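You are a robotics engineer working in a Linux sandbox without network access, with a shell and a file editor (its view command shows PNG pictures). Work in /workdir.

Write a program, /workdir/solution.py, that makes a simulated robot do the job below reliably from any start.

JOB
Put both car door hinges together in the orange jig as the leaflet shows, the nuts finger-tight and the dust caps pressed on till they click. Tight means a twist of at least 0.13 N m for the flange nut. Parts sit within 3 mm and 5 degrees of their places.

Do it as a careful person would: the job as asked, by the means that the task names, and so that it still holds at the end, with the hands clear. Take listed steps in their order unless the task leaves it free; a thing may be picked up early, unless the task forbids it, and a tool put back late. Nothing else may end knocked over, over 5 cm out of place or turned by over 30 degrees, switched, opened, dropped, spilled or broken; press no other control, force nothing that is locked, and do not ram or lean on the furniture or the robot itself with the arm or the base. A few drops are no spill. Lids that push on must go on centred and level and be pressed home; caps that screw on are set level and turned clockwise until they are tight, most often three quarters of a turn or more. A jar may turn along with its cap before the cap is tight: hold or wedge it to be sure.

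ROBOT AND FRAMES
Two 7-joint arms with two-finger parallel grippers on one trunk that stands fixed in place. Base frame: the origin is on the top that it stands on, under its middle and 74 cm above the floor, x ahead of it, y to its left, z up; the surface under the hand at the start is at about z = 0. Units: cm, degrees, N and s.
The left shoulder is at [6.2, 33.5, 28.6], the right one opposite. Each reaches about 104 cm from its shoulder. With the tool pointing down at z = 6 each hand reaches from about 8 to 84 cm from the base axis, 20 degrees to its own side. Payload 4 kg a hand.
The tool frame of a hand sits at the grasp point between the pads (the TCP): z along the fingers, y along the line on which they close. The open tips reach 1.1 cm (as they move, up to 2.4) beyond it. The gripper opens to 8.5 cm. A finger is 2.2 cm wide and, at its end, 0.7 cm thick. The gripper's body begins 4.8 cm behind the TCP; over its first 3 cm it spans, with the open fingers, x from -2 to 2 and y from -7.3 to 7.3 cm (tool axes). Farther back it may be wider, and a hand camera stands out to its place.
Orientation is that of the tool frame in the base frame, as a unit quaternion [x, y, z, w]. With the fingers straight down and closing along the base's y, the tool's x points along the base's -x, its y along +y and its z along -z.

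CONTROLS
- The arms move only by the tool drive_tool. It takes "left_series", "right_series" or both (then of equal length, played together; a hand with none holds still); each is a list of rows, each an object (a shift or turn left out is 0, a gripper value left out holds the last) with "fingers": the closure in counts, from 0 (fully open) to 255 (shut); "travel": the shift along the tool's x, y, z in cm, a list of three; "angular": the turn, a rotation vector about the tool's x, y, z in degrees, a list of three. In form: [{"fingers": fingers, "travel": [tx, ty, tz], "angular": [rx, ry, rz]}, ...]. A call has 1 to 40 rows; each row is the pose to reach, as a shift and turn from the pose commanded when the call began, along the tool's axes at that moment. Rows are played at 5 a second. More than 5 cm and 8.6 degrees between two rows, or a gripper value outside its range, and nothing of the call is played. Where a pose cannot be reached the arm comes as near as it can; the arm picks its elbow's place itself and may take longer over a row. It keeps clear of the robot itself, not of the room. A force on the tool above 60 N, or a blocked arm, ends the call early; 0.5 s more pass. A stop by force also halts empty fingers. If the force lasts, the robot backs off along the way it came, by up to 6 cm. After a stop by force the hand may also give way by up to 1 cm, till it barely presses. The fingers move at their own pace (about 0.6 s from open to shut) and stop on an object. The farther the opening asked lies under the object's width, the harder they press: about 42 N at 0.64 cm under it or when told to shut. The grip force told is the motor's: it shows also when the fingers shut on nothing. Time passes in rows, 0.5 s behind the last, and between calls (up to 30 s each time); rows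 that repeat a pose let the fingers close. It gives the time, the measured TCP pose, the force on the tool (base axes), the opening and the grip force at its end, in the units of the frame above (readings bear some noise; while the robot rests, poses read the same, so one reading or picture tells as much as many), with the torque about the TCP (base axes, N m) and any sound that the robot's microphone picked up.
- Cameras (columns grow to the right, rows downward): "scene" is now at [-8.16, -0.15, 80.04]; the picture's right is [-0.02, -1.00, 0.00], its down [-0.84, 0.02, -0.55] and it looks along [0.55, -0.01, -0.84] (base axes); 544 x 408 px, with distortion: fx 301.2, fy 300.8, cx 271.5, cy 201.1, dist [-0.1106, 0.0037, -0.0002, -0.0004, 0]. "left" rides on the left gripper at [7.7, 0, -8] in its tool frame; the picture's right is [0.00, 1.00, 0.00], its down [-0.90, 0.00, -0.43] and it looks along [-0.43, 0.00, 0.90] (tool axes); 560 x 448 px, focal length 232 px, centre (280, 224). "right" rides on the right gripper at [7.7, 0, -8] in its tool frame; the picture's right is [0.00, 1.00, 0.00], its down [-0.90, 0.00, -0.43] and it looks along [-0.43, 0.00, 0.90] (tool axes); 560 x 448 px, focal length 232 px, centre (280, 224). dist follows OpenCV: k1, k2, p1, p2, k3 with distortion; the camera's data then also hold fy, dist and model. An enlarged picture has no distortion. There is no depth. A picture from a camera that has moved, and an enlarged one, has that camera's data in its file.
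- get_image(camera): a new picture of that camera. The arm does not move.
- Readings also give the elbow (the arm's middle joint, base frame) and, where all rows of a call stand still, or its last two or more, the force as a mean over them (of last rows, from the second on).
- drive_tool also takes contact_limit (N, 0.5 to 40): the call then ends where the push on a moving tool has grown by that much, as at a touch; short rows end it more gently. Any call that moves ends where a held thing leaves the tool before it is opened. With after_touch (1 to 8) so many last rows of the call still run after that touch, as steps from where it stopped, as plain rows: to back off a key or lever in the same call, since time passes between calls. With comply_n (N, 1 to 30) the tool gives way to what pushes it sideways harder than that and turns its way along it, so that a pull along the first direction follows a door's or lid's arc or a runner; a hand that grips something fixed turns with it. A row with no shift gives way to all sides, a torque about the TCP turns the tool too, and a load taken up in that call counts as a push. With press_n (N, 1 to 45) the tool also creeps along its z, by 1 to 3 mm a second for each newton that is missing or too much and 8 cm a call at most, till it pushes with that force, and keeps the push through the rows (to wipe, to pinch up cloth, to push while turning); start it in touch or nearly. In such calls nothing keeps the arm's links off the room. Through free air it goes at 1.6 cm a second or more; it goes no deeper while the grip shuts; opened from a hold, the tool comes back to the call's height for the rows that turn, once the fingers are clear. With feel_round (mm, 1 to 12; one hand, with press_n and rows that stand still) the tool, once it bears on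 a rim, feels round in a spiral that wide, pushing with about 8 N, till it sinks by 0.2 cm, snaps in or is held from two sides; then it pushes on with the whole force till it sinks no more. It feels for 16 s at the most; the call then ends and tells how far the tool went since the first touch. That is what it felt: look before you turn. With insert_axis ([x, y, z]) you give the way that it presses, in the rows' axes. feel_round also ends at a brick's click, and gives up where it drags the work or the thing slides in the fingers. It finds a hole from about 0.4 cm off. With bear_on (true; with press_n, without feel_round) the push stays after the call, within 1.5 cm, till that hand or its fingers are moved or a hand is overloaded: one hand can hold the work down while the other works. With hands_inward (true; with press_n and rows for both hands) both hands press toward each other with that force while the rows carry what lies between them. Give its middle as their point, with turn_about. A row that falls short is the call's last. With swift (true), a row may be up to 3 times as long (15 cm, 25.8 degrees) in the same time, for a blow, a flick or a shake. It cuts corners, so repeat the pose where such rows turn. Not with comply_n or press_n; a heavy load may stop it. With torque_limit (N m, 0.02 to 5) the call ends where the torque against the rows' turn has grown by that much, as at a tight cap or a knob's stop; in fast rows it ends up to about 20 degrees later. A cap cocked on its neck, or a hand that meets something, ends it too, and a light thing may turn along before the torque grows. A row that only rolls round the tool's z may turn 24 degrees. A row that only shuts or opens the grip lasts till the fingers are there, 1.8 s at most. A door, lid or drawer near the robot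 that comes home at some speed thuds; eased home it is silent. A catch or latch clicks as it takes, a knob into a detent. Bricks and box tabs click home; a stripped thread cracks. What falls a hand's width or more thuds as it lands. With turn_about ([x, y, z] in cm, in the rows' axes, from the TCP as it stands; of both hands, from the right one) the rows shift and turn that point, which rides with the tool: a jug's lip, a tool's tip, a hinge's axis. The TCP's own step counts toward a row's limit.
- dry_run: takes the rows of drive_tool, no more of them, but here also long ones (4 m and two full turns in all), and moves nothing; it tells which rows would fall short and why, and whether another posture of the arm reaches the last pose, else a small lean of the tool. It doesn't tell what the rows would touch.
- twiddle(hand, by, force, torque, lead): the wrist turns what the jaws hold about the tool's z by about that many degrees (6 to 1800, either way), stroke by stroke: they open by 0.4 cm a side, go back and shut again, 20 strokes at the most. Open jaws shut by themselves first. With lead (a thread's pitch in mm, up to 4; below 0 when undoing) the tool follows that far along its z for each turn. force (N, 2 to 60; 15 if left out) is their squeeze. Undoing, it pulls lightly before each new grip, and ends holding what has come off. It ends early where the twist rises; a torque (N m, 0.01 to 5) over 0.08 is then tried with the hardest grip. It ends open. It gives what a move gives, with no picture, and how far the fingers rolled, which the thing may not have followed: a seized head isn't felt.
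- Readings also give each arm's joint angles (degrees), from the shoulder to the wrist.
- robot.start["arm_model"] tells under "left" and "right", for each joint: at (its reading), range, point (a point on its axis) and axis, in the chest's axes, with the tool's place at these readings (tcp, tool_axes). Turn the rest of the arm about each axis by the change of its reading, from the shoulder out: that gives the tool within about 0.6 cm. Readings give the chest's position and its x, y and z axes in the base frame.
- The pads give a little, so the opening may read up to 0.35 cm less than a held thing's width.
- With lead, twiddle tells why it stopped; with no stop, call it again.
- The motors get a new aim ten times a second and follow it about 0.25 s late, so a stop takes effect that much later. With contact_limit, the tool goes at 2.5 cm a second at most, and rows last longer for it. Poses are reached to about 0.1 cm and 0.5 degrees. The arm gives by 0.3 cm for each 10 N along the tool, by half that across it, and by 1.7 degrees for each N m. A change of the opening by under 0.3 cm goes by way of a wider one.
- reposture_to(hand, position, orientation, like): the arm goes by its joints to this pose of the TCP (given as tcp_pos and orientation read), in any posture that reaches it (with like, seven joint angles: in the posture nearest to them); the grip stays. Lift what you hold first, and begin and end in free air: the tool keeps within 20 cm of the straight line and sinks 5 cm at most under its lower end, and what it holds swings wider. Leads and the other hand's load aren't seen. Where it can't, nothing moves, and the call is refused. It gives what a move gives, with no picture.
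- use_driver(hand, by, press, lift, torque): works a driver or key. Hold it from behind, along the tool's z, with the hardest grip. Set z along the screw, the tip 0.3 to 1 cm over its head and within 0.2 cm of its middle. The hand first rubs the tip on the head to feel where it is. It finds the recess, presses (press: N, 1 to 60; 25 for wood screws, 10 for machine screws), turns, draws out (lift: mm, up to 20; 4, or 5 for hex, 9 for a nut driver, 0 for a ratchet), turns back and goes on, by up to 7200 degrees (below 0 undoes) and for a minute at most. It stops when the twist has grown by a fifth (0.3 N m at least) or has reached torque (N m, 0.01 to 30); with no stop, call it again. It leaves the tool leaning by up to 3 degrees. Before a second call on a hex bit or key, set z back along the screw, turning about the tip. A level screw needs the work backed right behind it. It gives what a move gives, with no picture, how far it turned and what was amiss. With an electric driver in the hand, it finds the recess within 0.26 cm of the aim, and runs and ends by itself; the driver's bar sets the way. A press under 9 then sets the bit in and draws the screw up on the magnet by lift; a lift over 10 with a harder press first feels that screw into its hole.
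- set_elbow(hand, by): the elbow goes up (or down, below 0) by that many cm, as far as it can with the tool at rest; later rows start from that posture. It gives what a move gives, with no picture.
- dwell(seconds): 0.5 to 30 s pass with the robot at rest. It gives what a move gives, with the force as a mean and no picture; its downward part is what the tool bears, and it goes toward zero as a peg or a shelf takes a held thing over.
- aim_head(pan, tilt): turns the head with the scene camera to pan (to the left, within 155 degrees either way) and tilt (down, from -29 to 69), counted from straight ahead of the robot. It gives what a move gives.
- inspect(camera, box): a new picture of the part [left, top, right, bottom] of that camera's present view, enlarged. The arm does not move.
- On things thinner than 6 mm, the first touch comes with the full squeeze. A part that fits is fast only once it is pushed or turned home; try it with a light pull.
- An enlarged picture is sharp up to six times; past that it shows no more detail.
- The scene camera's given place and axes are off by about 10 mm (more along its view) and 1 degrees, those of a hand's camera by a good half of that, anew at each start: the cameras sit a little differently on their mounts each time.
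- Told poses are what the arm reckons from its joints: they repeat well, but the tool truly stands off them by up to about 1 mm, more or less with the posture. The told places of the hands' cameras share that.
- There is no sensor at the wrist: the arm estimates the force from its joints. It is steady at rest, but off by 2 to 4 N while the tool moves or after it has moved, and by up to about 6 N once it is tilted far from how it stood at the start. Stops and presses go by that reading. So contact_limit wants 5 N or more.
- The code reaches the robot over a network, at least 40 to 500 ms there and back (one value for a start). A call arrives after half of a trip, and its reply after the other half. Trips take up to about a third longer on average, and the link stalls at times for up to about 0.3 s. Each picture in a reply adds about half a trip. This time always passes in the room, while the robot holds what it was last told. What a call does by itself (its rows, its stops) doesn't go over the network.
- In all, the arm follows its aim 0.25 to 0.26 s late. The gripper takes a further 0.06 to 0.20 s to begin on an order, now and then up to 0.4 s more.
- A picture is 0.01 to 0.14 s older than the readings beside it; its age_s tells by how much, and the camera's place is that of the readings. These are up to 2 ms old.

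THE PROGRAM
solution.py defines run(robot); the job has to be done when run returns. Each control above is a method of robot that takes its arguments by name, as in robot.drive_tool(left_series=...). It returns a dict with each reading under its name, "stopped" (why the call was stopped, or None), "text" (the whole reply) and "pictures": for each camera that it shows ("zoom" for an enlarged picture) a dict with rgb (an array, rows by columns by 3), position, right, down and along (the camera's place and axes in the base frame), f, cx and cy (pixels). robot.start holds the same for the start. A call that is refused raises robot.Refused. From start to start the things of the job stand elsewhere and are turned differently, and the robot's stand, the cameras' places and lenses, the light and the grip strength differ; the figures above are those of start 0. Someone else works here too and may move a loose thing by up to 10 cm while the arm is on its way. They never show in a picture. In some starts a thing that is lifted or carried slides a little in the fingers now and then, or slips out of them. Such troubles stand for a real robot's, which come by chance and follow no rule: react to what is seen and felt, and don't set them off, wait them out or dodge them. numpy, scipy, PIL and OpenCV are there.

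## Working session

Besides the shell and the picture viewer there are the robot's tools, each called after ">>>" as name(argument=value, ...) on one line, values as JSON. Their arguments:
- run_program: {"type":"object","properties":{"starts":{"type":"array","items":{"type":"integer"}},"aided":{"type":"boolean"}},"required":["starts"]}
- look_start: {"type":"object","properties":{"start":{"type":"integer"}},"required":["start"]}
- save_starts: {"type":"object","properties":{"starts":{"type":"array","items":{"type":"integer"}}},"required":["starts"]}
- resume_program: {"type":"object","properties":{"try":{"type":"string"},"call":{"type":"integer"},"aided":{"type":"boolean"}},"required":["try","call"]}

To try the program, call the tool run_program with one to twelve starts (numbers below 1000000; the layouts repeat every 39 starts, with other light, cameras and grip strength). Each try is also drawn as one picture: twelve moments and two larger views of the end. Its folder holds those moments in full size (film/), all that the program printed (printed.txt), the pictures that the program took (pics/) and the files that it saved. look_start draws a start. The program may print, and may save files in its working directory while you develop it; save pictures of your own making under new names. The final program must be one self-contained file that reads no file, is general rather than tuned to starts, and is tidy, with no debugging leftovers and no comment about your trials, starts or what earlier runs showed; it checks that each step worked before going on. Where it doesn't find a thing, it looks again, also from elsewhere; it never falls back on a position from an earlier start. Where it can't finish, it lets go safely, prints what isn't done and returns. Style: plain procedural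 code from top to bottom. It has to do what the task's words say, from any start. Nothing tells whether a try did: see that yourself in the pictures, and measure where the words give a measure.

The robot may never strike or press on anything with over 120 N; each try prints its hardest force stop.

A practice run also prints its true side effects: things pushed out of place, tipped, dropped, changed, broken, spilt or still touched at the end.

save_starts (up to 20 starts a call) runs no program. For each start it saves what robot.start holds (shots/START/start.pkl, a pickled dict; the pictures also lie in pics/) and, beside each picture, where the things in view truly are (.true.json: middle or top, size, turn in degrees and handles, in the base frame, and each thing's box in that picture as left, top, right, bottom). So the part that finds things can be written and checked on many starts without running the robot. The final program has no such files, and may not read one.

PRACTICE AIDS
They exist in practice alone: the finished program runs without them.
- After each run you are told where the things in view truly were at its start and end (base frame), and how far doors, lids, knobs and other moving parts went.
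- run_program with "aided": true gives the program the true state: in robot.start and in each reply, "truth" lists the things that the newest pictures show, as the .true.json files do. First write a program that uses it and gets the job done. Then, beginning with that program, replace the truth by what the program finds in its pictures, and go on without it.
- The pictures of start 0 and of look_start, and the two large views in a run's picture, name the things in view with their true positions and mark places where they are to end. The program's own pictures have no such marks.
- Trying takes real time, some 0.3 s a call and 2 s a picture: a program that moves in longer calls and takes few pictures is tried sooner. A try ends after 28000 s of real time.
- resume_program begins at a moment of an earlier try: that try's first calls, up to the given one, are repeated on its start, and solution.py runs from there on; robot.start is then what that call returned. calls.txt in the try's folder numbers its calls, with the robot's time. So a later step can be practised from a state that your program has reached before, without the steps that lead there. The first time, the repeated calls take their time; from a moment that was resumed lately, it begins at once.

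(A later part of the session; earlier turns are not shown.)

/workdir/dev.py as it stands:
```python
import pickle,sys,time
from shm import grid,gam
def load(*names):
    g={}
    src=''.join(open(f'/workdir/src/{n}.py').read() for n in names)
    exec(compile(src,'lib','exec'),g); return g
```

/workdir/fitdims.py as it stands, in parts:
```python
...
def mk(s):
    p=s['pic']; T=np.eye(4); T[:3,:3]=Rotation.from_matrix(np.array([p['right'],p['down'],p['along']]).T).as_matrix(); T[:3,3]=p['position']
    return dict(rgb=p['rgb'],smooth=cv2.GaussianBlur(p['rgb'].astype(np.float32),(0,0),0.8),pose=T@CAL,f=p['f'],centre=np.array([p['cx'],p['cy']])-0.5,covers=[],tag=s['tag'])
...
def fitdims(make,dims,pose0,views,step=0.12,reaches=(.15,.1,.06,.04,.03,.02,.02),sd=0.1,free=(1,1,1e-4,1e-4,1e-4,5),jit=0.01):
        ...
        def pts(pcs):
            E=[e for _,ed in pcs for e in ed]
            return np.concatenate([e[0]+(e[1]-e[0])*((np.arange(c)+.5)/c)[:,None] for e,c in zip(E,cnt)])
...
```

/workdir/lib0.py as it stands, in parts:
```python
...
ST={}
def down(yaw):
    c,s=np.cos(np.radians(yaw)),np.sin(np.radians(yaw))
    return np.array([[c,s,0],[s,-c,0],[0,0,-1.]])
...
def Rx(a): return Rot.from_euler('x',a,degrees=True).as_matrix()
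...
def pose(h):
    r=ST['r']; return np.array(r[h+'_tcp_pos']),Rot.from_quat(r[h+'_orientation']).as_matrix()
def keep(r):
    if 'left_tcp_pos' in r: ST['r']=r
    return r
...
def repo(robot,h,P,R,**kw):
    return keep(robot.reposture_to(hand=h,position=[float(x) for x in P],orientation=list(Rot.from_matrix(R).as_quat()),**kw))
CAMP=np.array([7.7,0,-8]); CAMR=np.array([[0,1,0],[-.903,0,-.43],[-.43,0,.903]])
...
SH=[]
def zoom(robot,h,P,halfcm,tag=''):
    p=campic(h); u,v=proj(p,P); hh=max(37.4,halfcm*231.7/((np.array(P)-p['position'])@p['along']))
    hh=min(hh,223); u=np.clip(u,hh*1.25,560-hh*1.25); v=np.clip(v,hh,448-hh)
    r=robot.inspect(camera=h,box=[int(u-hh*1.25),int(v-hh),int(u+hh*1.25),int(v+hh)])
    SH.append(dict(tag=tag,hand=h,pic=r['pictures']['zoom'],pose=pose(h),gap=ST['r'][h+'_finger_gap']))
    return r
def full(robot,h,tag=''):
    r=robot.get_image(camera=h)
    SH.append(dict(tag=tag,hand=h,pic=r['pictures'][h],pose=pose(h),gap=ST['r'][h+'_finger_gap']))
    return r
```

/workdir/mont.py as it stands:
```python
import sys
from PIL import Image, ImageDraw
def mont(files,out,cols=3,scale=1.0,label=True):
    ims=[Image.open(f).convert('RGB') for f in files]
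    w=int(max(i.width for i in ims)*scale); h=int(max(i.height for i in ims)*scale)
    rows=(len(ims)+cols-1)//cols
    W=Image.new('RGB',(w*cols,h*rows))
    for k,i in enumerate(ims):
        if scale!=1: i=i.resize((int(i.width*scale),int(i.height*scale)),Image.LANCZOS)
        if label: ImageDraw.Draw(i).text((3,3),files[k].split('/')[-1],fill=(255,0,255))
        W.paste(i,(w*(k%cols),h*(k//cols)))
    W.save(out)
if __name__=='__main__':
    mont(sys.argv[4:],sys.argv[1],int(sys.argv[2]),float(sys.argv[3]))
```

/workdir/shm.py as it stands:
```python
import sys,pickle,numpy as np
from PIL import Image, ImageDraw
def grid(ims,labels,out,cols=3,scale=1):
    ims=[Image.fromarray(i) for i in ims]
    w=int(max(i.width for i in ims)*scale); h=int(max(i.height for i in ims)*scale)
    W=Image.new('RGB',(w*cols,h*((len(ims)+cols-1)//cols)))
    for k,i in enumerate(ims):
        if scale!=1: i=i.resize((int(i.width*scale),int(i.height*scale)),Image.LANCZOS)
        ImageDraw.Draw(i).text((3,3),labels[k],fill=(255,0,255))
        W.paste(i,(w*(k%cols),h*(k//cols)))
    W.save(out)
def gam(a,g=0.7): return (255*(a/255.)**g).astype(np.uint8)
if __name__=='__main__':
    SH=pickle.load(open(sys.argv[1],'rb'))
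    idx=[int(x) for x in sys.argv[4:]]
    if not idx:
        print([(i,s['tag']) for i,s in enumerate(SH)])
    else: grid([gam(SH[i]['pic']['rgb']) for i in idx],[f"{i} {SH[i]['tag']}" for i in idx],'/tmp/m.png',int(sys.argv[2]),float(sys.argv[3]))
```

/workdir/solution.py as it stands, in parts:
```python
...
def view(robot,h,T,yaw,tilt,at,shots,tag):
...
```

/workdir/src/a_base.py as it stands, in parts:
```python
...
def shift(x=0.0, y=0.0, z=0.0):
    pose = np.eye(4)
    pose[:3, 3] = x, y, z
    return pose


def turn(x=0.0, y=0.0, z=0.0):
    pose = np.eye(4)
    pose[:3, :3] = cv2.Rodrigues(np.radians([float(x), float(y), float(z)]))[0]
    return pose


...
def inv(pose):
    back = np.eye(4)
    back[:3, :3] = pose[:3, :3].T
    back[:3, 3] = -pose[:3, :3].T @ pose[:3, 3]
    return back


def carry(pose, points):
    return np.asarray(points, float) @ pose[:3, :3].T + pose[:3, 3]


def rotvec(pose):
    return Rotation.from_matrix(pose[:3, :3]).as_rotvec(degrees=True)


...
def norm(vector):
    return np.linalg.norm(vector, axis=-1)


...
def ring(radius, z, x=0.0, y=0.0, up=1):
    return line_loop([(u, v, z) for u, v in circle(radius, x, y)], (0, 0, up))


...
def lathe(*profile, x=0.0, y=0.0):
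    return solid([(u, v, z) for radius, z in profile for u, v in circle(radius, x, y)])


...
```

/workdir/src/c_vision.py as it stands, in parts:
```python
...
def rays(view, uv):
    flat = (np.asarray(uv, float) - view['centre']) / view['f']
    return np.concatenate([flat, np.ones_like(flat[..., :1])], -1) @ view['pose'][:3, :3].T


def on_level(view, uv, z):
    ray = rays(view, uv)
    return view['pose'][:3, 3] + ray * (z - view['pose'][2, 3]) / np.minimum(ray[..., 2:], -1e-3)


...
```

View /tmp/m.png

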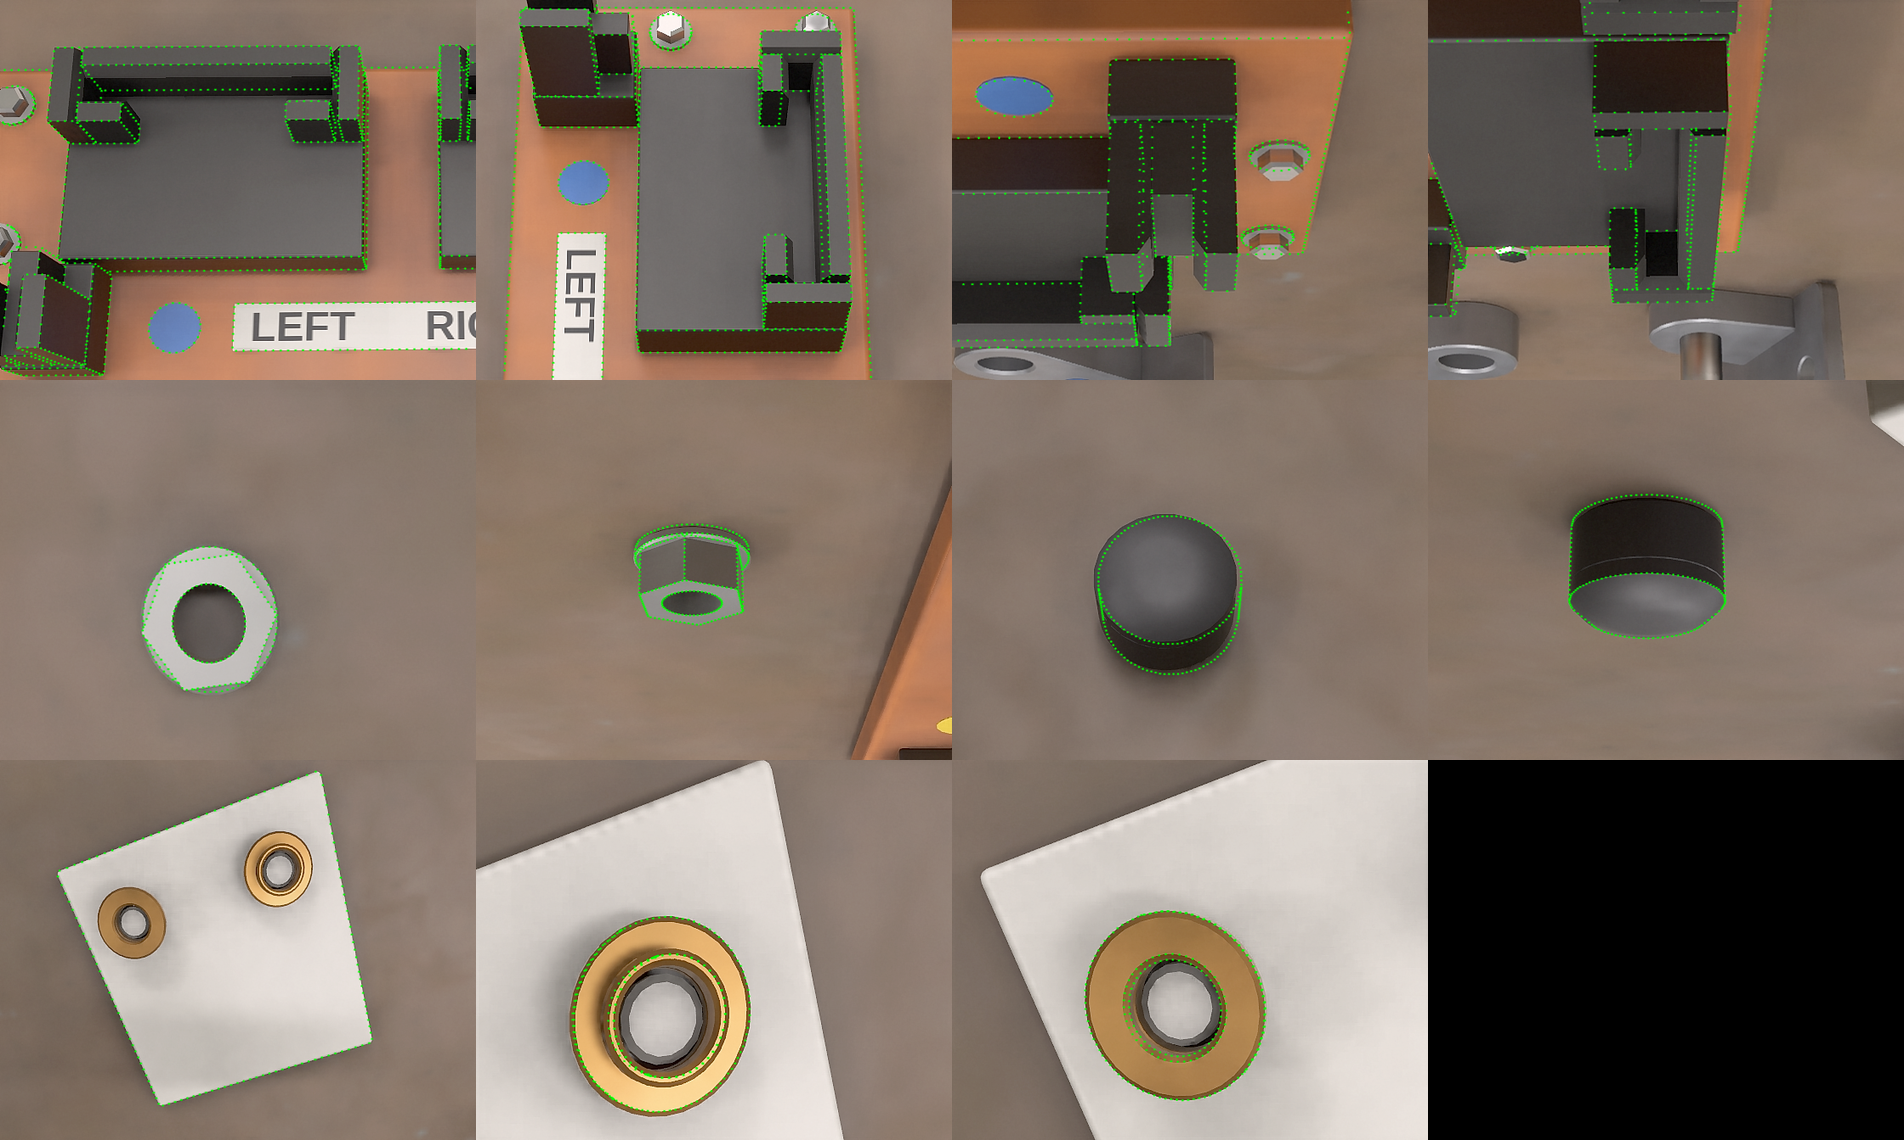

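```bash
cd /workdir; cat lib0.py > solution.py; cat >> solution.py <<'EOF'
def look(robot,h,C,T,tag,half=None,flip=1):
    C=np.array(C,float); T=np.array(T,float); z=(T-C)/np.linalg.norm(T-C); x=np.cross(z,[0,0,1.])*flip; x/=np.linalg.norm(x); y=np.cross(z,x)
    R=np.array([x,y,z]).T@Rx(-12)@CAMR
    P=C-R@CAMP
    try: repo(robot,h,P,R)
    except robot.Refused as e:
        print('refused',tag,e); return
    keep(robot.dwell(seconds=1))
    zoom(robot,h,T,half,tag) if half else full(robot,h,tag)
def run(robot):
    t=time.time()
    keep(robot.start)
    r=repo(robot,'left',[35,50,35],down(180))
    h='right'
    look(robot,h,[35,-15,40],[0,0,15],'post1',22)
    look(robot,h,[10,-30,50],[0,0,25],'post2')
    look(robot,h,[30,-35,45],[6,33,15],'base')
    look(robot,h,[45,-45,35],[60,0,12],'leaflet',22)
    look(robot,h,[30,-10,45],[60,0,12],'leaflet',22)
    repo(robot,h,[30,-10,30],down(180))
    look(robot,h,[35,-22,15],[23.7,-36.3,2],'bush',2.5)
    zoom(robot,h,[22.9,-33.7,2],1.5,'U');zoom(robot,h,[24.6,-38.9,2],1.5,'L')
    look(robot,h,[38,-32,12],[23.7,-36.3,2],'bush',4,-1)
    zoom(robot,h,[22.9,-33.7,2],1.5,'U');zoom(robot,h,[24.6,-38.9,2],1.5,'L')
    repo(robot,h,[30,-30,30],down(180))
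    repo(robot,'left',[32,8,20],down(180))
    look(robot,h,[28,-18,32],[28,8,32],'cam',16);SH[-1]['other']=pose('left'),0
    print(time.time()-t,ST['r']['clock'])
    pickle.dump(SH,open('sh.pkl','wb'))
EOF
```

```text
(no output)
```

>>> run_program(starts=[7], aided=true)

```text
start 7: the program ran to its end; ended at 82 s after 30 calls; force stops 0; side effects: none; picture: runs/009_start7/film.png
truly, at the start (base frame, cm): body leaf middle [33.0, -18.5, 2.2], turned -113.0 degrees; blue dotted door leaf middle [41.2, 6.0, 2.0], turned -151.0 degrees; flanged bush middle [36.4, 35.6, 2.0], turned 102.0 degrees; flanged bush middle [37.5, 30.3, 2.0], turned 102.0 degrees; body leaf middle [8.4, -19.1, 2.2], turned -109.0 degrees; yellow dotted door leaf middle [23.4, -19.2, 2.0], turned -131.0 degrees; flanged bush middle [22.9, -33.7, 2.0], turned 108.0 degrees; flanged bush middle [24.6, -38.9, 2.0], turned 108.0 degrees; flange nut middle [21.8, 44.2, 0.5], turned -146.0 degrees; dust cap middle [37.5, 18.1, 0.8], turned -128.0 degrees; flange nut middle [19.2, 0.5, 0.5], turned 7.0 degrees; dust cap middle [37.2, -34.9, 0.8], turned -127.0 degrees; leaflet middle [60.7, 2.0, 13.3], turned -94.0 degrees; peg board middle [39.6, 33.5, 1.1], turned -78.0 degrees; peg board middle [26.3, -35.5, 1.1], turned -72.0 degrees
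truly, at the end (base frame, cm): body leaf middle [34.6, -32.0, 2.2], turned -105.0 degrees; blue dotted door leaf middle [41.2, 6.0, 2.0], turned -151.0 degrees; flanged bush middle [36.4, 35.6, 2.0], turned 102.0 degrees; flanged bush middle [37.5, 30.3, 2.0], turned 102.0 degrees; body leaf middle [8.4, -19.1, 2.2], turned -109.0 degrees; yellow dotted door leaf middle [23.4, -19.3, 2.0], turned -138.0 degrees; flanged bush middle [20.6, -33.7, 2.0], turned 114.0 degrees; flanged bush middle [23.0, -38.6, 2.0], turned 115.0 degrees; flange nut middle [21.8, 44.2, 0.5], turned -146.0 degrees; dust cap middle [37.5, 18.1, 0.8], turned -128.0 degrees; flange nut middle [19.2, 0.5, 0.5], turned 7.0 degrees; dust cap middle [33.9, -37.6, 0.8], turned -57.0 degrees; peg board middle [24.2, -35.1, 1.1], turned -65.0 degrees; leaflet middle [60.7, 2.0, 13.3], turned -94.0 degrees; peg board middle [39.6, 33.5, 1.1], turned -78.0 degrees
refused cam it found no way there; nothing moved
99.52979135513306 81.6
```

```bash
cd /workdir; python3 shm.py runs/009_start7/sh.pkl 3 1;  python3 shm.py runs/009_start7/sh.pkl 4 0.85 $(python3 -c "
import pickle
print(*range(len(pickle.load(open('runs/009_start7/sh.pkl','rb')))))")
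```

```text
[(0, 'post1'), (1, 'post2'), (2, 'base'), (3, 'leaflet'), (4, 'leaflet'), (5, 'bush'), (6, 'U'), (7, 'L'), (8, 'bush'), (9, 'U'), (10, 'L')]
```

View /tmp/m.png

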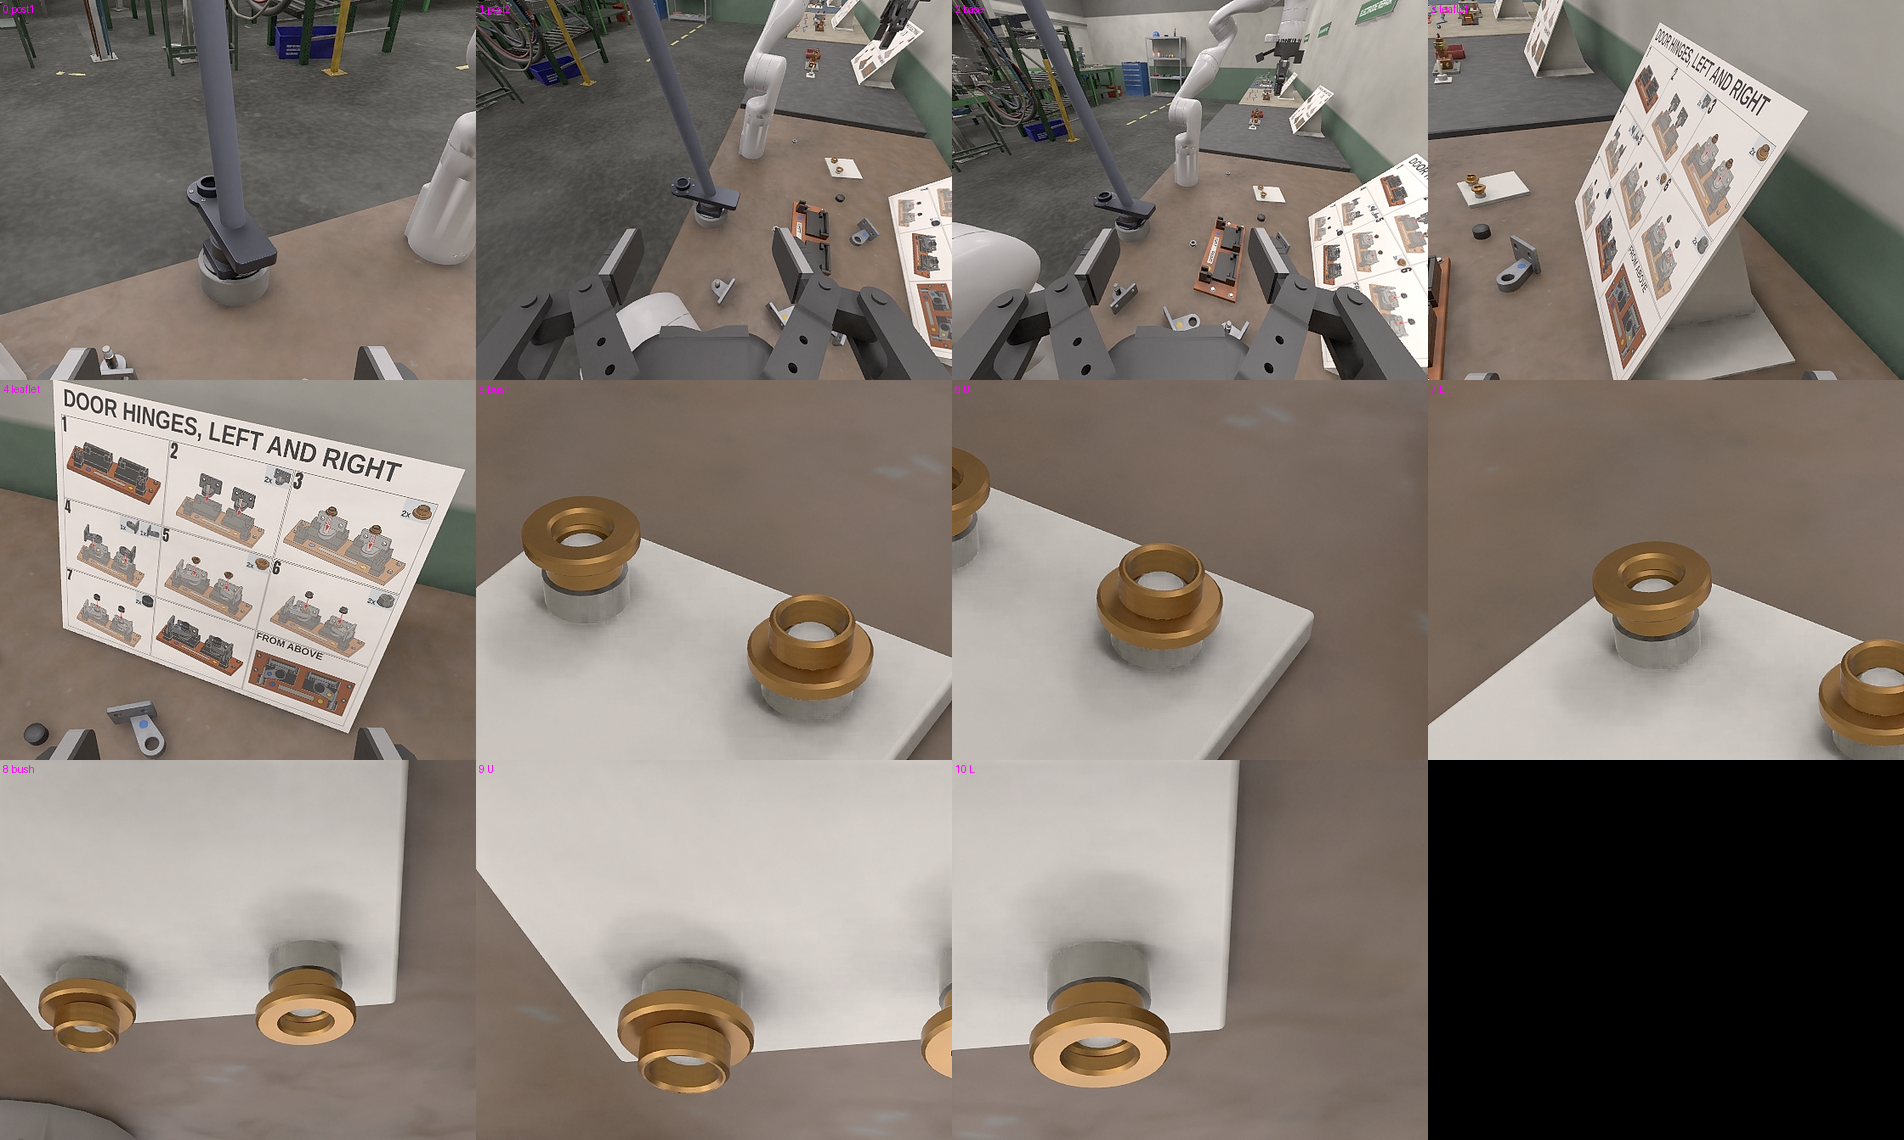

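```bash
cd /workdir; cat > fitdims3.py <<'EOF'
from fitdims import *
import fitdims as F
C=[mk(s) for s in pickle.load(open('runs/009_start7/sh.pkl','rb'))]
def tri(obs):
    A=np.zeros((3,3));b=np.zeros(3)
    for i,u,v in obs:
        uv=((u-476*(i%4))/.85,(v-380*(i//4))/.85); d=rays(C[i],uv); d/=norm(d); M=np.eye(3)-np.outer(d,d);A+=M;b+=M@C[i]['pose'][:3,3]
    return np.linalg.solve(A,b)
pl=shift(60.7,2,0)@turn(z=-94)
for n,o in dict(TR=[(3,1807,112),(4,465,470)],BL=[(3,1576,204),(4,64,628)],TL=[(3,1660,23),(4,53,378)]).items(): print(n,carry(inv(pl),tri(o)).round(2))
for n,(i,u,v,z) in dict(BR=(4,348,732,0),foot=(3,1795,357,.3),foot2=(3,1756,296,.3)).items(): print(n,carry(inv(pl),on_level(C[i],((u-476*(i%4))/.85,(v-380*(i//4))/.85),z)).round(2))
for n,o in dict(plate1=[(0,244,262),(1,738,206),(2,1150,214)],plate2=[(0,277,255),(1,740,194),(2,1155,203)],foot=[(0,234,224),(1,709,195),(2,1124,203)],back=[(0,207,184),(1,684,184),(2,1103,197)],pole=[(0,212,10),(1,672,97)],base=[(0,234,285),(1,711,216),(2,1133,231)]).items(): print(n,tri(o).round(2))
print([on_level(C[0],(u/.85,v/.85),0).round(1) for u,v in((202,285),(268,285),(236,307))])
def bushd(fr,fh,c,sr,h,r1,r2): return [lathe((fr-c,0),(fr,c),(fr,fh-c),(fr-c,fh)),lathe((sr,fh),(sr,h-c),(sr-c,h)),ring(r1,h)]
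def bushu(fr,fh,c,sr,h,r1,r2): return [lathe((fr-c,h),(fr,h-c),(fr,h-fh+c),(fr-c,h-fh)),lathe((sr,h-fh),(sr,c),(sr-c,0)),ring(r1,h)]
out=[]
f,p,ims=F.fitdims(bushd,dict(fr=1.18,fh=.3,c=.05,sr=.8,h=1.05,r1=.68,r2=.6),shift(22.97,-33.73,1.52),[A[29],C[6],C[9],C[5]],step=.08,free=(1,1,.03,1e-4,1e-4,1e-4),jit=.02); out+=ims[:3]
f,p,ims=F.fitdims(bushu,dict(fr=1.18,fh=.3,c=.05,sr=.8,h=1.05,r1=.68,r2=.6),shift(24.67,-38.88,1.52),[A[30],C[7],C[10],C[5]],step=.08,free=(1,1,.03,1e-4,1e-4,1e-4),jit=.02); out+=ims[:3]
grid(out,['']*len(out),'/tmp/m.png',3,0.8)
EOF
python3 fitdims3.py
```

```text
TR [21.01  5.15 26.5 ]
BL [-21.08  -9.3    0.25]
TL [-20.88   5.58  26.52]
BR [20.89 -9.25  0.  ]
foot [20.4   9.72  0.3 ]
foot2 [9.74 9.94 0.3 ]
plate1 [ 7.86 -2.17 11.18]
plate2 [ 7.42  2.12 10.87]
foot [-0.6  -0.22 10.46]
back [-7.18 -0.9  12.36]
pole [-8.14  1.78 32.68]
base [-0.04 -0.23 -0.4 ]
[array([-1.1, -4.7,  0. ]), array([2.8, 4.1, 0. ]), array([ 4.7, -1.8,  0. ])]
{'fr': 1.187, 'fh': 0.256, 'c': -0.001, 'sr': 0.726, 'h': 0.978, 'r1': 0.68, 'r2': 0.6}
 pose [ 23.006 -33.722   1.664] -0.0 med miss 0.57 offs 0.024
{'fr': 1.192, 'fh': 0.252, 'c': -0.0, 'sr': 0.891, 'h': 0.966, 'r1': 0.679, 'r2': 0.6}
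 pose [ 24.659 -38.847   1.584] 0.0 med miss 0.34 offs 0.009
```

View /tmp/m.png

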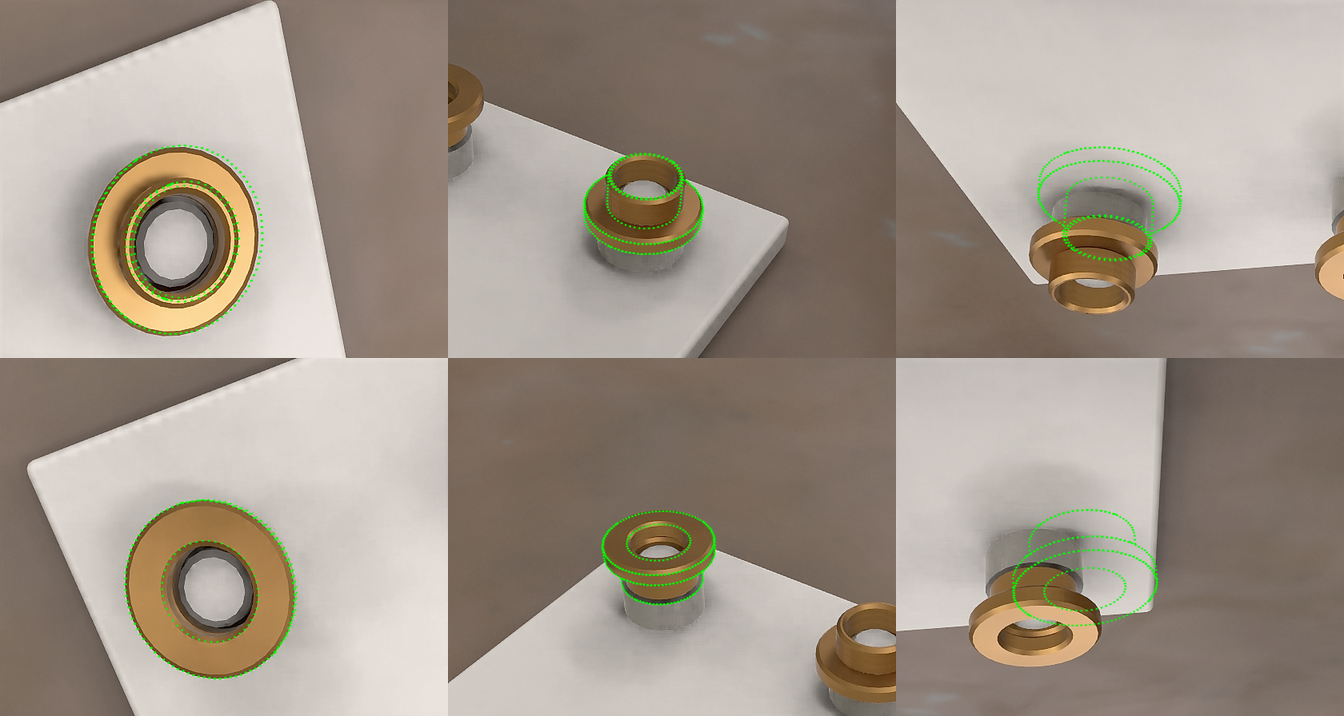

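```bash
cd /workdir; python3 - <<'EOF'
s=open('fitdims3.py').read()
s=s.replace("def bushd(fr,fh,c,sr,h,r1,r2): return","c=.05\ndef bushd(fr,fh,sr,h,r1): return").replace("def bushu(fr,fh,c,sr,h,r1,r2)","def bushu(fr,fh,sr,h,r1)")
s=s.replace("dict(fr=1.18,fh=.3,c=.05,sr=.8,h=1.05,r1=.68,r2=.6)","dict(fr=1.19,fh=.34,sr=.78,h=1.04,r1=.68)")
s=s.replace("[A[29],C[6],C[9],C[5]]","[A[29],C[6],C[5]]").replace("[A[30],C[7],C[10],C[5]]","[A[30],C[7],C[5]]").replace("jit=.02","jit=.05,reaches=(.06,.04,.03,.02,.015,.015),sd=.03").replace("out+=ims[:3]","out+=[ims[0][120:440,100:440],ims[1][130:370,140:360]]").replace("3,0.8)","4,1.3)")
open('fitdims3.py','w').write(s)
EOF
python3 fitdims3.py | tail -4
python3 - <<'EOF'
import pickle,numpy as np
from scipy.spatial.transform import Rotation as R
for s in (0,1,2,3,7):
    d=pickle.load(open(f'/workdir/shots/{s}/start.pkl','rb'))
    for h in('left','right'):
        Rt=R.from_quat(d[h+'_orientation']).as_matrix(); p=d['pictures'][h]
        print(s,h,(Rt.T@(p['position']-d[h+'_tcp_pos'])).round(2),(Rt.T@p['along']).round(3),(Rt.T@p['right']).round(3))
EOF
```

```text
{'fr': 1.189, 'fh': 0.361, 'sr': 0.784, 'h': 1.029, 'r1': 0.682}
 pose [ 22.984 -33.747   1.561] -0.0 med miss 0.62 offs 0.029
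{'fr': 1.185, 'fh': 0.378, 'sr': 0.799, 'h': 1.028, 'r1': 0.684}
 pose [ 24.655 -38.858   1.579] -0.0 med miss 0.41 offs 0.011
0 left [ 7.63 -0.06 -8.08] [-0.43  -0.001  0.903] [0.001 1.    0.001]
0 right [ 7.64 -0.02 -8.07] [-0.43  -0.001  0.903] [0.    1.    0.001]
1 left [ 7.76 -0.03 -8.07] [-0.432  0.     0.902] [ 0.  1. -0.]
1 right [ 7.74 -0.   -8.04] [-0.432 -0.001  0.902] [-0.001  1.     0.   ]
2 left [ 7.67  0.05 -8.07] [-0.432  0.001  0.902] [ 0.001  1.    -0.001]
2 right [ 7.69  0.03 -8.05] [-0.432  0.001  0.902] [ 0.002  1.    -0.   ]
3 left [ 7.78  0.03 -8.12] [-0.43   0.     0.903] [ 0.001  1.    -0.   ]
3 right [ 7.76  0.07 -8.09] [-0.429 -0.001  0.903] [-0.001  1.     0.   ]
7 left [ 7.49 -0.06 -7.73] [-0.43   0.     0.903] [0.001 1.    0.   ]
7 right [ 7.66 -0.02 -8.04] [-0.431 -0.     0.902] [-0.  1.  0.]
```

View /tmp/m.png

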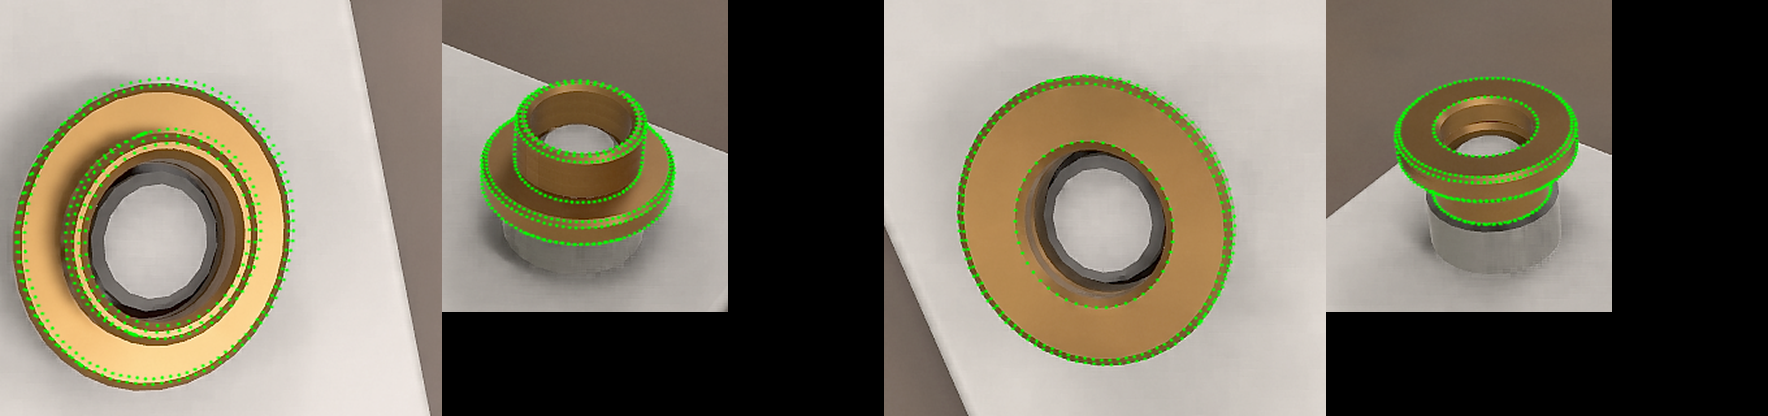

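```bash
cd /workdir; cat > wall.py <<'EOF'
from fitdims import *
import json
C=[mk(s) for s in pickle.load(open('runs/009_start7/sh.pkl','rb'))]
def plane(i,a,b):
    r=[rays(C[i],((u-476*(i%4))/.85,(v-380*(i//4))/.85)) for u,v in (a,b)]; n=np.cross(*r); return n/norm(n),C[i]['pose'][:3,3]
def green(view):
    im=view['smooth']; g=(im[...,1]-im[...,0])/(im.sum(-1)+30)
    return g>0.05
P=[]
for i in (3,4):
    m=green(C[i]); pts=[]
    for u in (range(460,555,5) if i==3 else list(range(2,55,4))+list(range(540,559,3))):
        v=np.flatnonzero(m[:,u]); 
        if len(v)>10: pts.append((u,v[0]))
    r=rays(C[i],pts); n=np.linalg.svd(r)[2][-1]; P.append((n,C[i]['pose'][:3,3]))
for y in(-20,0,20):
    print(y,np.linalg.solve([P[0][0],P[1][0],[0,1,0]],[P[0][0]@P[0][1],P[1][0]@P[1][1],y]))
def sv(s):
    p=pickle.load(open(f'shots/{s}/start.pkl','rb'))['pictures']['scene']; T=np.eye(4); T[:3,:3]=np.array([p['right'],p['down'],p['along']]).T; T[:3,3]=p['position']
    K=np.array([[p['f'],0,p['cx']],[0,p['fy'],p['cy']],[0,0,1]])
    def f(u,v,z=0):
        q=cv2.undistortPoints(np.array([[[u,v]]],float),K,p['dist'])[0,0]; d=T[:3,:3]@[q[0],q[1],1]; return (T[:3,3]+d*(z-T[2,3])/d[2]).round(0)[:2]
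    return f
f=sv(7); print('7',[f(u-544,v-816) for u,v in((668,880),(1006,910),(1051,1147),(583,1102))])
f=sv(0); print('0',[f(u,v) for u,v in((178,64),(357,65),(447,383),(99,391))])
f=sv(10); print('10',[f(u-544,v) for u,v in((748,83),(900,88),(640,400),(990,400))])
EOF
python3 wall.py; python3 mont.py /tmp/m.png 3 1 shots/0/pics/000_scene.png shots/10/pics/000_scene.png shots/34/pics/000_scene.png
```

```text
-20 [ 96.11826227 -20.           0.9250739 ]
0 [89.19102126  0.          5.6943114 ]
20 [82.26378026 20.         10.46354889]
7 [array([79., 68.]), array([ 76., -65.]), array([ -8., -64.]), array([-8., 68.])]
0 [array([123.,  42.]), array([120., -43.]), array([-10., -43.]), array([-10.,  41.])]
10 [array([122.,  44.]), array([123., -32.]), array([-13.,  44.]), array([ -7., -42.])]
```

View /tmp/m.png

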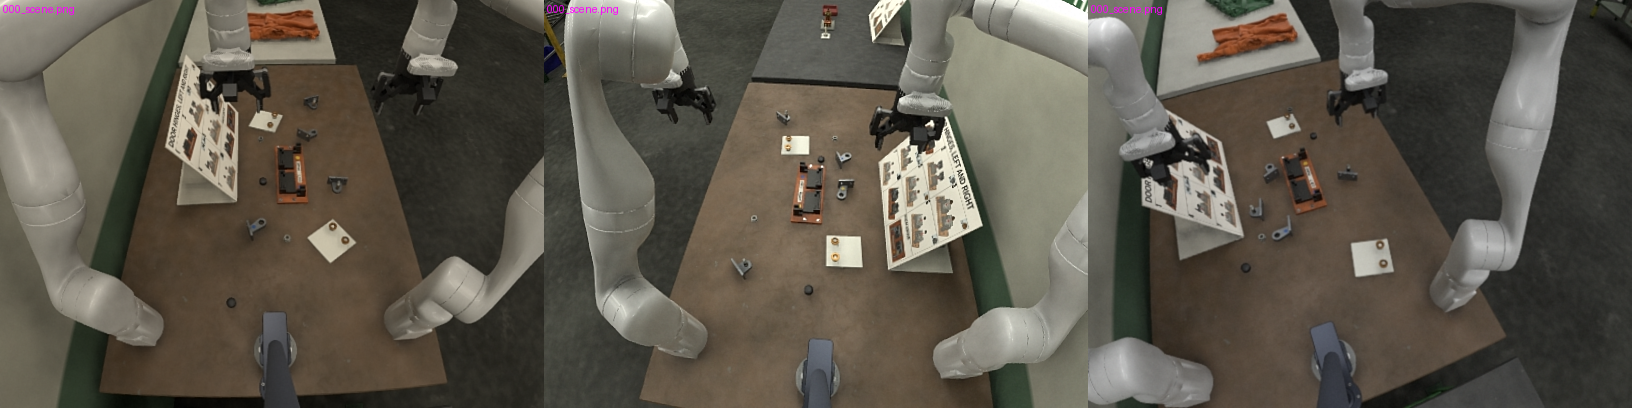

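```bash
cd /workdir; cat src/a_base.py > solution.py; cat >> solution.py <<'EOF'
import time
ST={}
def keep(r):
    if 'left_tcp_pos' in r: ST['r']=r
    return r
def tool(h):
    T=np.eye(4); T[:3,:3]=Rotation.from_quat(ST['r'][h+'_orientation']).as_matrix(); T[:3,3]=ST['r'][h+'_tcp_pos']; return T
DOWN=turn(x=180)
def go(robot,h,T,step=4,fingers=None,hold=1,show=None,**kw):
    D=inv(tool(h))@T; t=D[:3,3]; w=rotvec(D); n=int(max(norm(t)/step,norm(w)/8))+1
    rows=[dict(travel=list(t*k/n),angular=list(w*k/n)) for k in list(range(1,n+1))+[n]*hold]
    if fingers is not None:
        for x in rows: x['fingers']=fingers
    r=keep(robot.drive_tool(**{h+'_series':rows},**kw)); say(h,r,show,T); return r
def say(h,r,show,T=None):
    if show or r['stopped']:
        extra=[l for l in r['text'].split('\n') if not l.startswith(('left_','right_','chest','head','clock','truth')) and 'joints allow' not in l]
        print(show,r['clock'],r[h+'_tcp_pos'],'' if T is None else np.round(T[:3,3],2),'F',r[h+'_force'],'gap',r[h+'_finger_gap'],r[h+'_grasp_force'],'stop',r['stopped'],extra)
def cnt(g): return int(round(255-g*255/8.5*0.97-0)) if g>0 else 255
def grip(robot,h,c,show=None):
    r=keep(robot.drive_tool(**{h+'_series':[dict(fingers=c)]})); say(h,r,show)
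def counts(g): return int(round(np.interp(g,[0,0.76,1.12,1.8,3.2,4.52,5.84,7.24,8.5],[255,230,220,200,160,120,80,40,0])))
def snap(robot,h):
    robot.inspect(camera=h,box=[195,215,365,351])
def up(robot,h,z): 
    T=tool(h); T[2,3]=z; go(robot,h,T)
def posture(h): print('   posture',ST['r'][h+'_tcp_pos'],ST['r'][h+'_joint angles'],ST['r'][h+'_elbow'])
def fetch(robot,h,G,w,more=0.6,name=''):
    A=G.copy(); A[2,3]=15; go(robot,h,A,fingers=counts(w+more)); posture(h)
    go(robot,h,shift(z=3)@G); go(robot,h,G,step=1); grip(robot,h,255,name+' grip'); up(robot,h,15)
def place(robot,h,P,w,name,over=2.5,**kw):
    A=P.copy(); A[2,3]=15; go(robot,h,A); posture(h); go(robot,h,shift(z=over)@P,hold=3,show=name+' hover'); snap(robot,h)
    go(robot,h,shift(z=-0.3)@P,step=0.2,contact_limit=10,show=name+' down'); say(h,keep(robot.dwell(seconds=0.5)),'  dwell'); snap(robot,h)
def leave(robot,h,w):
    grip(robot,h,counts(w)); up(robot,h,12); snap(robot,h); up(robot,h,15)
def run(robot):
    keep(robot.start)
    J=shift(25.46,0.003,0)@turn(z=-90.21); PIN=J@shift(4.955,3.363,2.21)
    h='left'; go(robot,h,shift(35,36,45)@DOWN@turn(z=180)); posture(h)
    h='right'
    g=shift(0,2.48,3.65-1.5+2.4)@DOWN@turn(z=180)
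    fetch(robot,h,shift(32.453,-18.277,0)@turn(z=-113.17)@g,0.6,0.5,'body'); place(robot,h,PIN@g,.6,'body'); leave(robot,h,1.1)
    go(robot,h,shift(35,-36,45)@DOWN@turn(z=180)); posture(h)
    h='left'
    g=shift(0,0,.45+2.39)@DOWN
    fetch(robot,h,shift(36.4,35.6,1.55)@turn(z=180)@g,1.6,1.0,'bush'); place(robot,h,PIN@shift(z=1.08)@turn(z=-90)@g,1.6,'bush',over=4.5); leave(robot,h,2.4)
    go(robot,h,shift(35,36,45)@DOWN@turn(z=180)); posture(h)
    h='right'
    g=shift(4.08,-1.5,4-1.7+2.4)@turn(z=-90)@DOWN
    fetch(robot,h,shift(25.574,-19.123,0)@turn(z=-131.2)@g,0.6,1.0,'door'); place(robot,h,PIN@shift(z=1.42)@g,.6,'door',over=4); leave(robot,h,1.5)
    go(robot,h,shift(35,-36,45)@DOWN@turn(z=180)); posture(h)
    h='left'
    g=shift(0,0,1.03-.33+2.36)@DOWN
    fetch(robot,h,shift(37.5,30.3,1.55)@turn(z=180)@g,2.38,1.0,'bush'); place(robot,h,PIN@shift(z=1.42+1.5+.35-1.03)@turn(z=-90)@g,2.38,'bush',over=3.5); leave(robot,h,3.0)
    go(robot,h,shift(35,36,45)@DOWN@turn(z=180)); posture(h)
    h='right'
    g=shift(0,0,.45+2.39)@DOWN
    fetch(robot,h,shift(19.228,.506,0)@turn(z=36.8+180)@g,1.7,1.0,'nut'); place(robot,h,PIN@shift(z=4.3)@turn(z=-90)@g,1.7,'nut',over=2)
    for k in range(3):
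        r=keep(robot.twiddle(hand=h,by=1800,force=15,torque=0.2,lead=1.5)); say(h,r,'twiddle'); snap(robot,h); posture(h)
        if 'twist' in r['text']: break
    leave(robot,h,2.6)
EOF
```

```text
(no output)
```

>>> run_program(starts=[7], aided=true)

```text
start 7: the program ran to its end; ended at 279 s after 86 calls; force stops 0; side effects: none; picture: runs/010_start7/film.png
truly, at the start (base frame, cm): body leaf middle [33.0, -18.5, 2.2], turned -113.0 degrees; blue dotted door leaf middle [41.2, 6.0, 2.0], turned -151.0 degrees; flanged bush middle [36.4, 35.6, 2.0], turned 102.0 degrees; flanged bush middle [37.5, 30.3, 2.0], turned 102.0 degrees; body leaf middle [8.4, -19.1, 2.2], turned -109.0 degrees; yellow dotted door leaf middle [23.4, -19.2, 2.0], turned -131.0 degrees; flanged bush middle [22.9, -33.7, 2.0], turned 108.0 degrees; flanged bush middle [24.6, -38.9, 2.0], turned 108.0 degrees; flange nut middle [21.8, 44.2, 0.5], turned -146.0 degrees; dust cap middle [37.5, 18.1, 0.8], turned -128.0 degrees; flange nut middle [19.2, 0.5, 0.5], turned 7.0 degrees; dust cap middle [37.2, -34.9, 0.8], turned -127.0 degrees; leaflet middle [60.7, 2.0, 13.3], turned -94.0 degrees; peg board middle [39.6, 33.5, 1.1], turned -78.0 degrees; peg board middle [26.3, -35.5, 1.1], turned -72.0 degrees
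truly, at the end (base frame, cm): body leaf middle [29.4, -5.0, 4.4], turned -89.0 degrees; blue dotted door leaf middle [41.2, 6.0, 2.0], turned -151.0 degrees; flanged bush middle [28.8, -5.0, 3.7], turned 103.0 degrees; flanged bush middle [29.7, -13.0, 1.1], turned -5.0 degrees; yellow dotted door leaf middle [32.3, -20.7, 2.0], turned -120.0 degrees; flanged bush middle [22.9, -33.7, 2.0], turned 108.0 degrees; flanged bush middle [24.6, -38.9, 2.0], turned 108.0 degrees; flange nut middle [21.8, 44.2, 0.5], turned -146.0 degrees; dust cap middle [37.5, 18.1, 0.8], turned -128.0 degrees; flange nut middle [28.8, -5.0, 5.9], turned -30.0 degrees; dust cap middle [37.2, -34.9, 0.8], turned -127.0 degrees; leaflet middle [60.7, 2.0, 13.3], turned -94.0 degrees; peg board middle [26.3, -35.5, 1.1], turned -72.0 degrees; peg board middle [39.4, 32.2, 1.1], turned -74.0 degrees
.28, -8.96, 8.01]  F [1.6, 0.0, -0.7] gap 0.0 30.1 stop None []
   posture [35.07, -36.06, 44.9] [-85.1, 17.1, -103.6, 81.3, 17.0, 102.3, 164.4] [5.71, -44.82, 68.99]
   posture [37.4, 30.26, 15.04] [-48.2, 38.4, -78.6, 122.0, 45.4, 58.6, 125.1] [22.31, 52.81, 62.01]
bush grip 82.5 [37.56, 30.65, 5.28]  F [-2.1, 6.5, 15.8] gap 0.64 37.4 stop None []
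   posture [28.78, -4.96, 14.95] [22.3, 43.0, -60.5, 99.5, 41.7, 63.1, 83.6] [32.51, 22.99, 59.69]
bush hover 88.1 [28.8, -4.89, 11.1] [28.8  -4.96 11.01] F [0.3, 0.4, -0.6] gap 0.4 35.6 stop None []
bush down 89.8 [28.84, -4.96, 10.83] [28.8  -4.96  7.21] F [0.4, -0.3, 1.0] gap 0.4 34.8 stop stopped in row 5 (left hand): the force on the tool changed by as much as was asked; the commanded pose now lies on the row's line, as far along as the tool got ["stopped in row 5 (left hand): the force on the tool changed by as much as was asked; the commanded pose now lies on the row's line, as far along as the tool got"]
  dwell 90.9 [28.84, -4.95, 10.84]  F [0.5, -0.5, 0.1] gap 0.4 34.1 stop None []
   posture [35.13, 36.02, 44.96] [-69.3, 33.1, -116.0, 81.2, 31.7, 111.3, 141.9] [12.61, 54.49, 64.19]
   posture [19.21, 0.54, 15.01] [-83.9, -23.7, -138.4, 115.1, -21.1, 48.6, 174.1] [2.5, -15.9, 66.89]
nut grip 105.0 [19.26, 0.5, 2.85]  F [-0.2, 1.6, -0.9] gap 1.68 37.8 stop None []
   posture [28.8, -4.97, 14.96] [-103.2, -23.7, -140.8, 114.7, -19.8, 48.7, 153.2] [8.3, -15.8, 67.0]
nut hover 109.7 [28.82, -4.88, 11.44] [28.8  -4.96 11.35] F [0.0, 0.0, 0.9] gap 1.68 37.9 stop None []
nut down 113.0 [28.8, -4.96, 9.14] [28.8  -4.96  9.05] F [0.5, 0.1, 3.1] gap 1.68 37.4 stop None []
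  dwell 114.0 [28.8, -4.96, 9.14]  F [0.4, 0.1, 3.2] gap 1.68 37.5 stop None []
twiddle 177.8 [28.75, -4.96, 8.69]  F [-1.3, -0.3, -0.5] gap 2.6 0.0 stop None ['fingers rolled: 1030.0', 'strokes: 6']
   posture [28.75, -4.96, 8.69] [-81.5, -67.8, -85.5, 118.5, -67.9, 82.7, -110.8] [-0.9, 5.59, 43.91]
twiddle 237.2 [28.78, -4.89, 8.47]  F [-1.1, 0.3, -1.9] gap 2.6 0.2 stop None ['fingers rolled: 771.0', 'strokes: 5']
   posture [28.78, -4.89, 8.47] [-82.1, -70.2, -83.7, 118.5, -69.3, 85.8, -160.0] [-0.59, 6.31, 42.19]
twiddle 275.5 [28.74, -4.91, 8.33]  F [-0.2, 1.0, -0.4] gap 2.6 0.0 stop the twist at the wrist rose to the torque asked for ['fingers rolled: 320.0', 'strokes: 4', 'stopped: the twist at the wrist rose to the torque asked for']
   posture [28.74, -4.91, 8.33] [-82.0, -67.1, -87.0, 118.5, -67.9, 81.7, -123.4] [-0.52, 5.51, 44.41]
```

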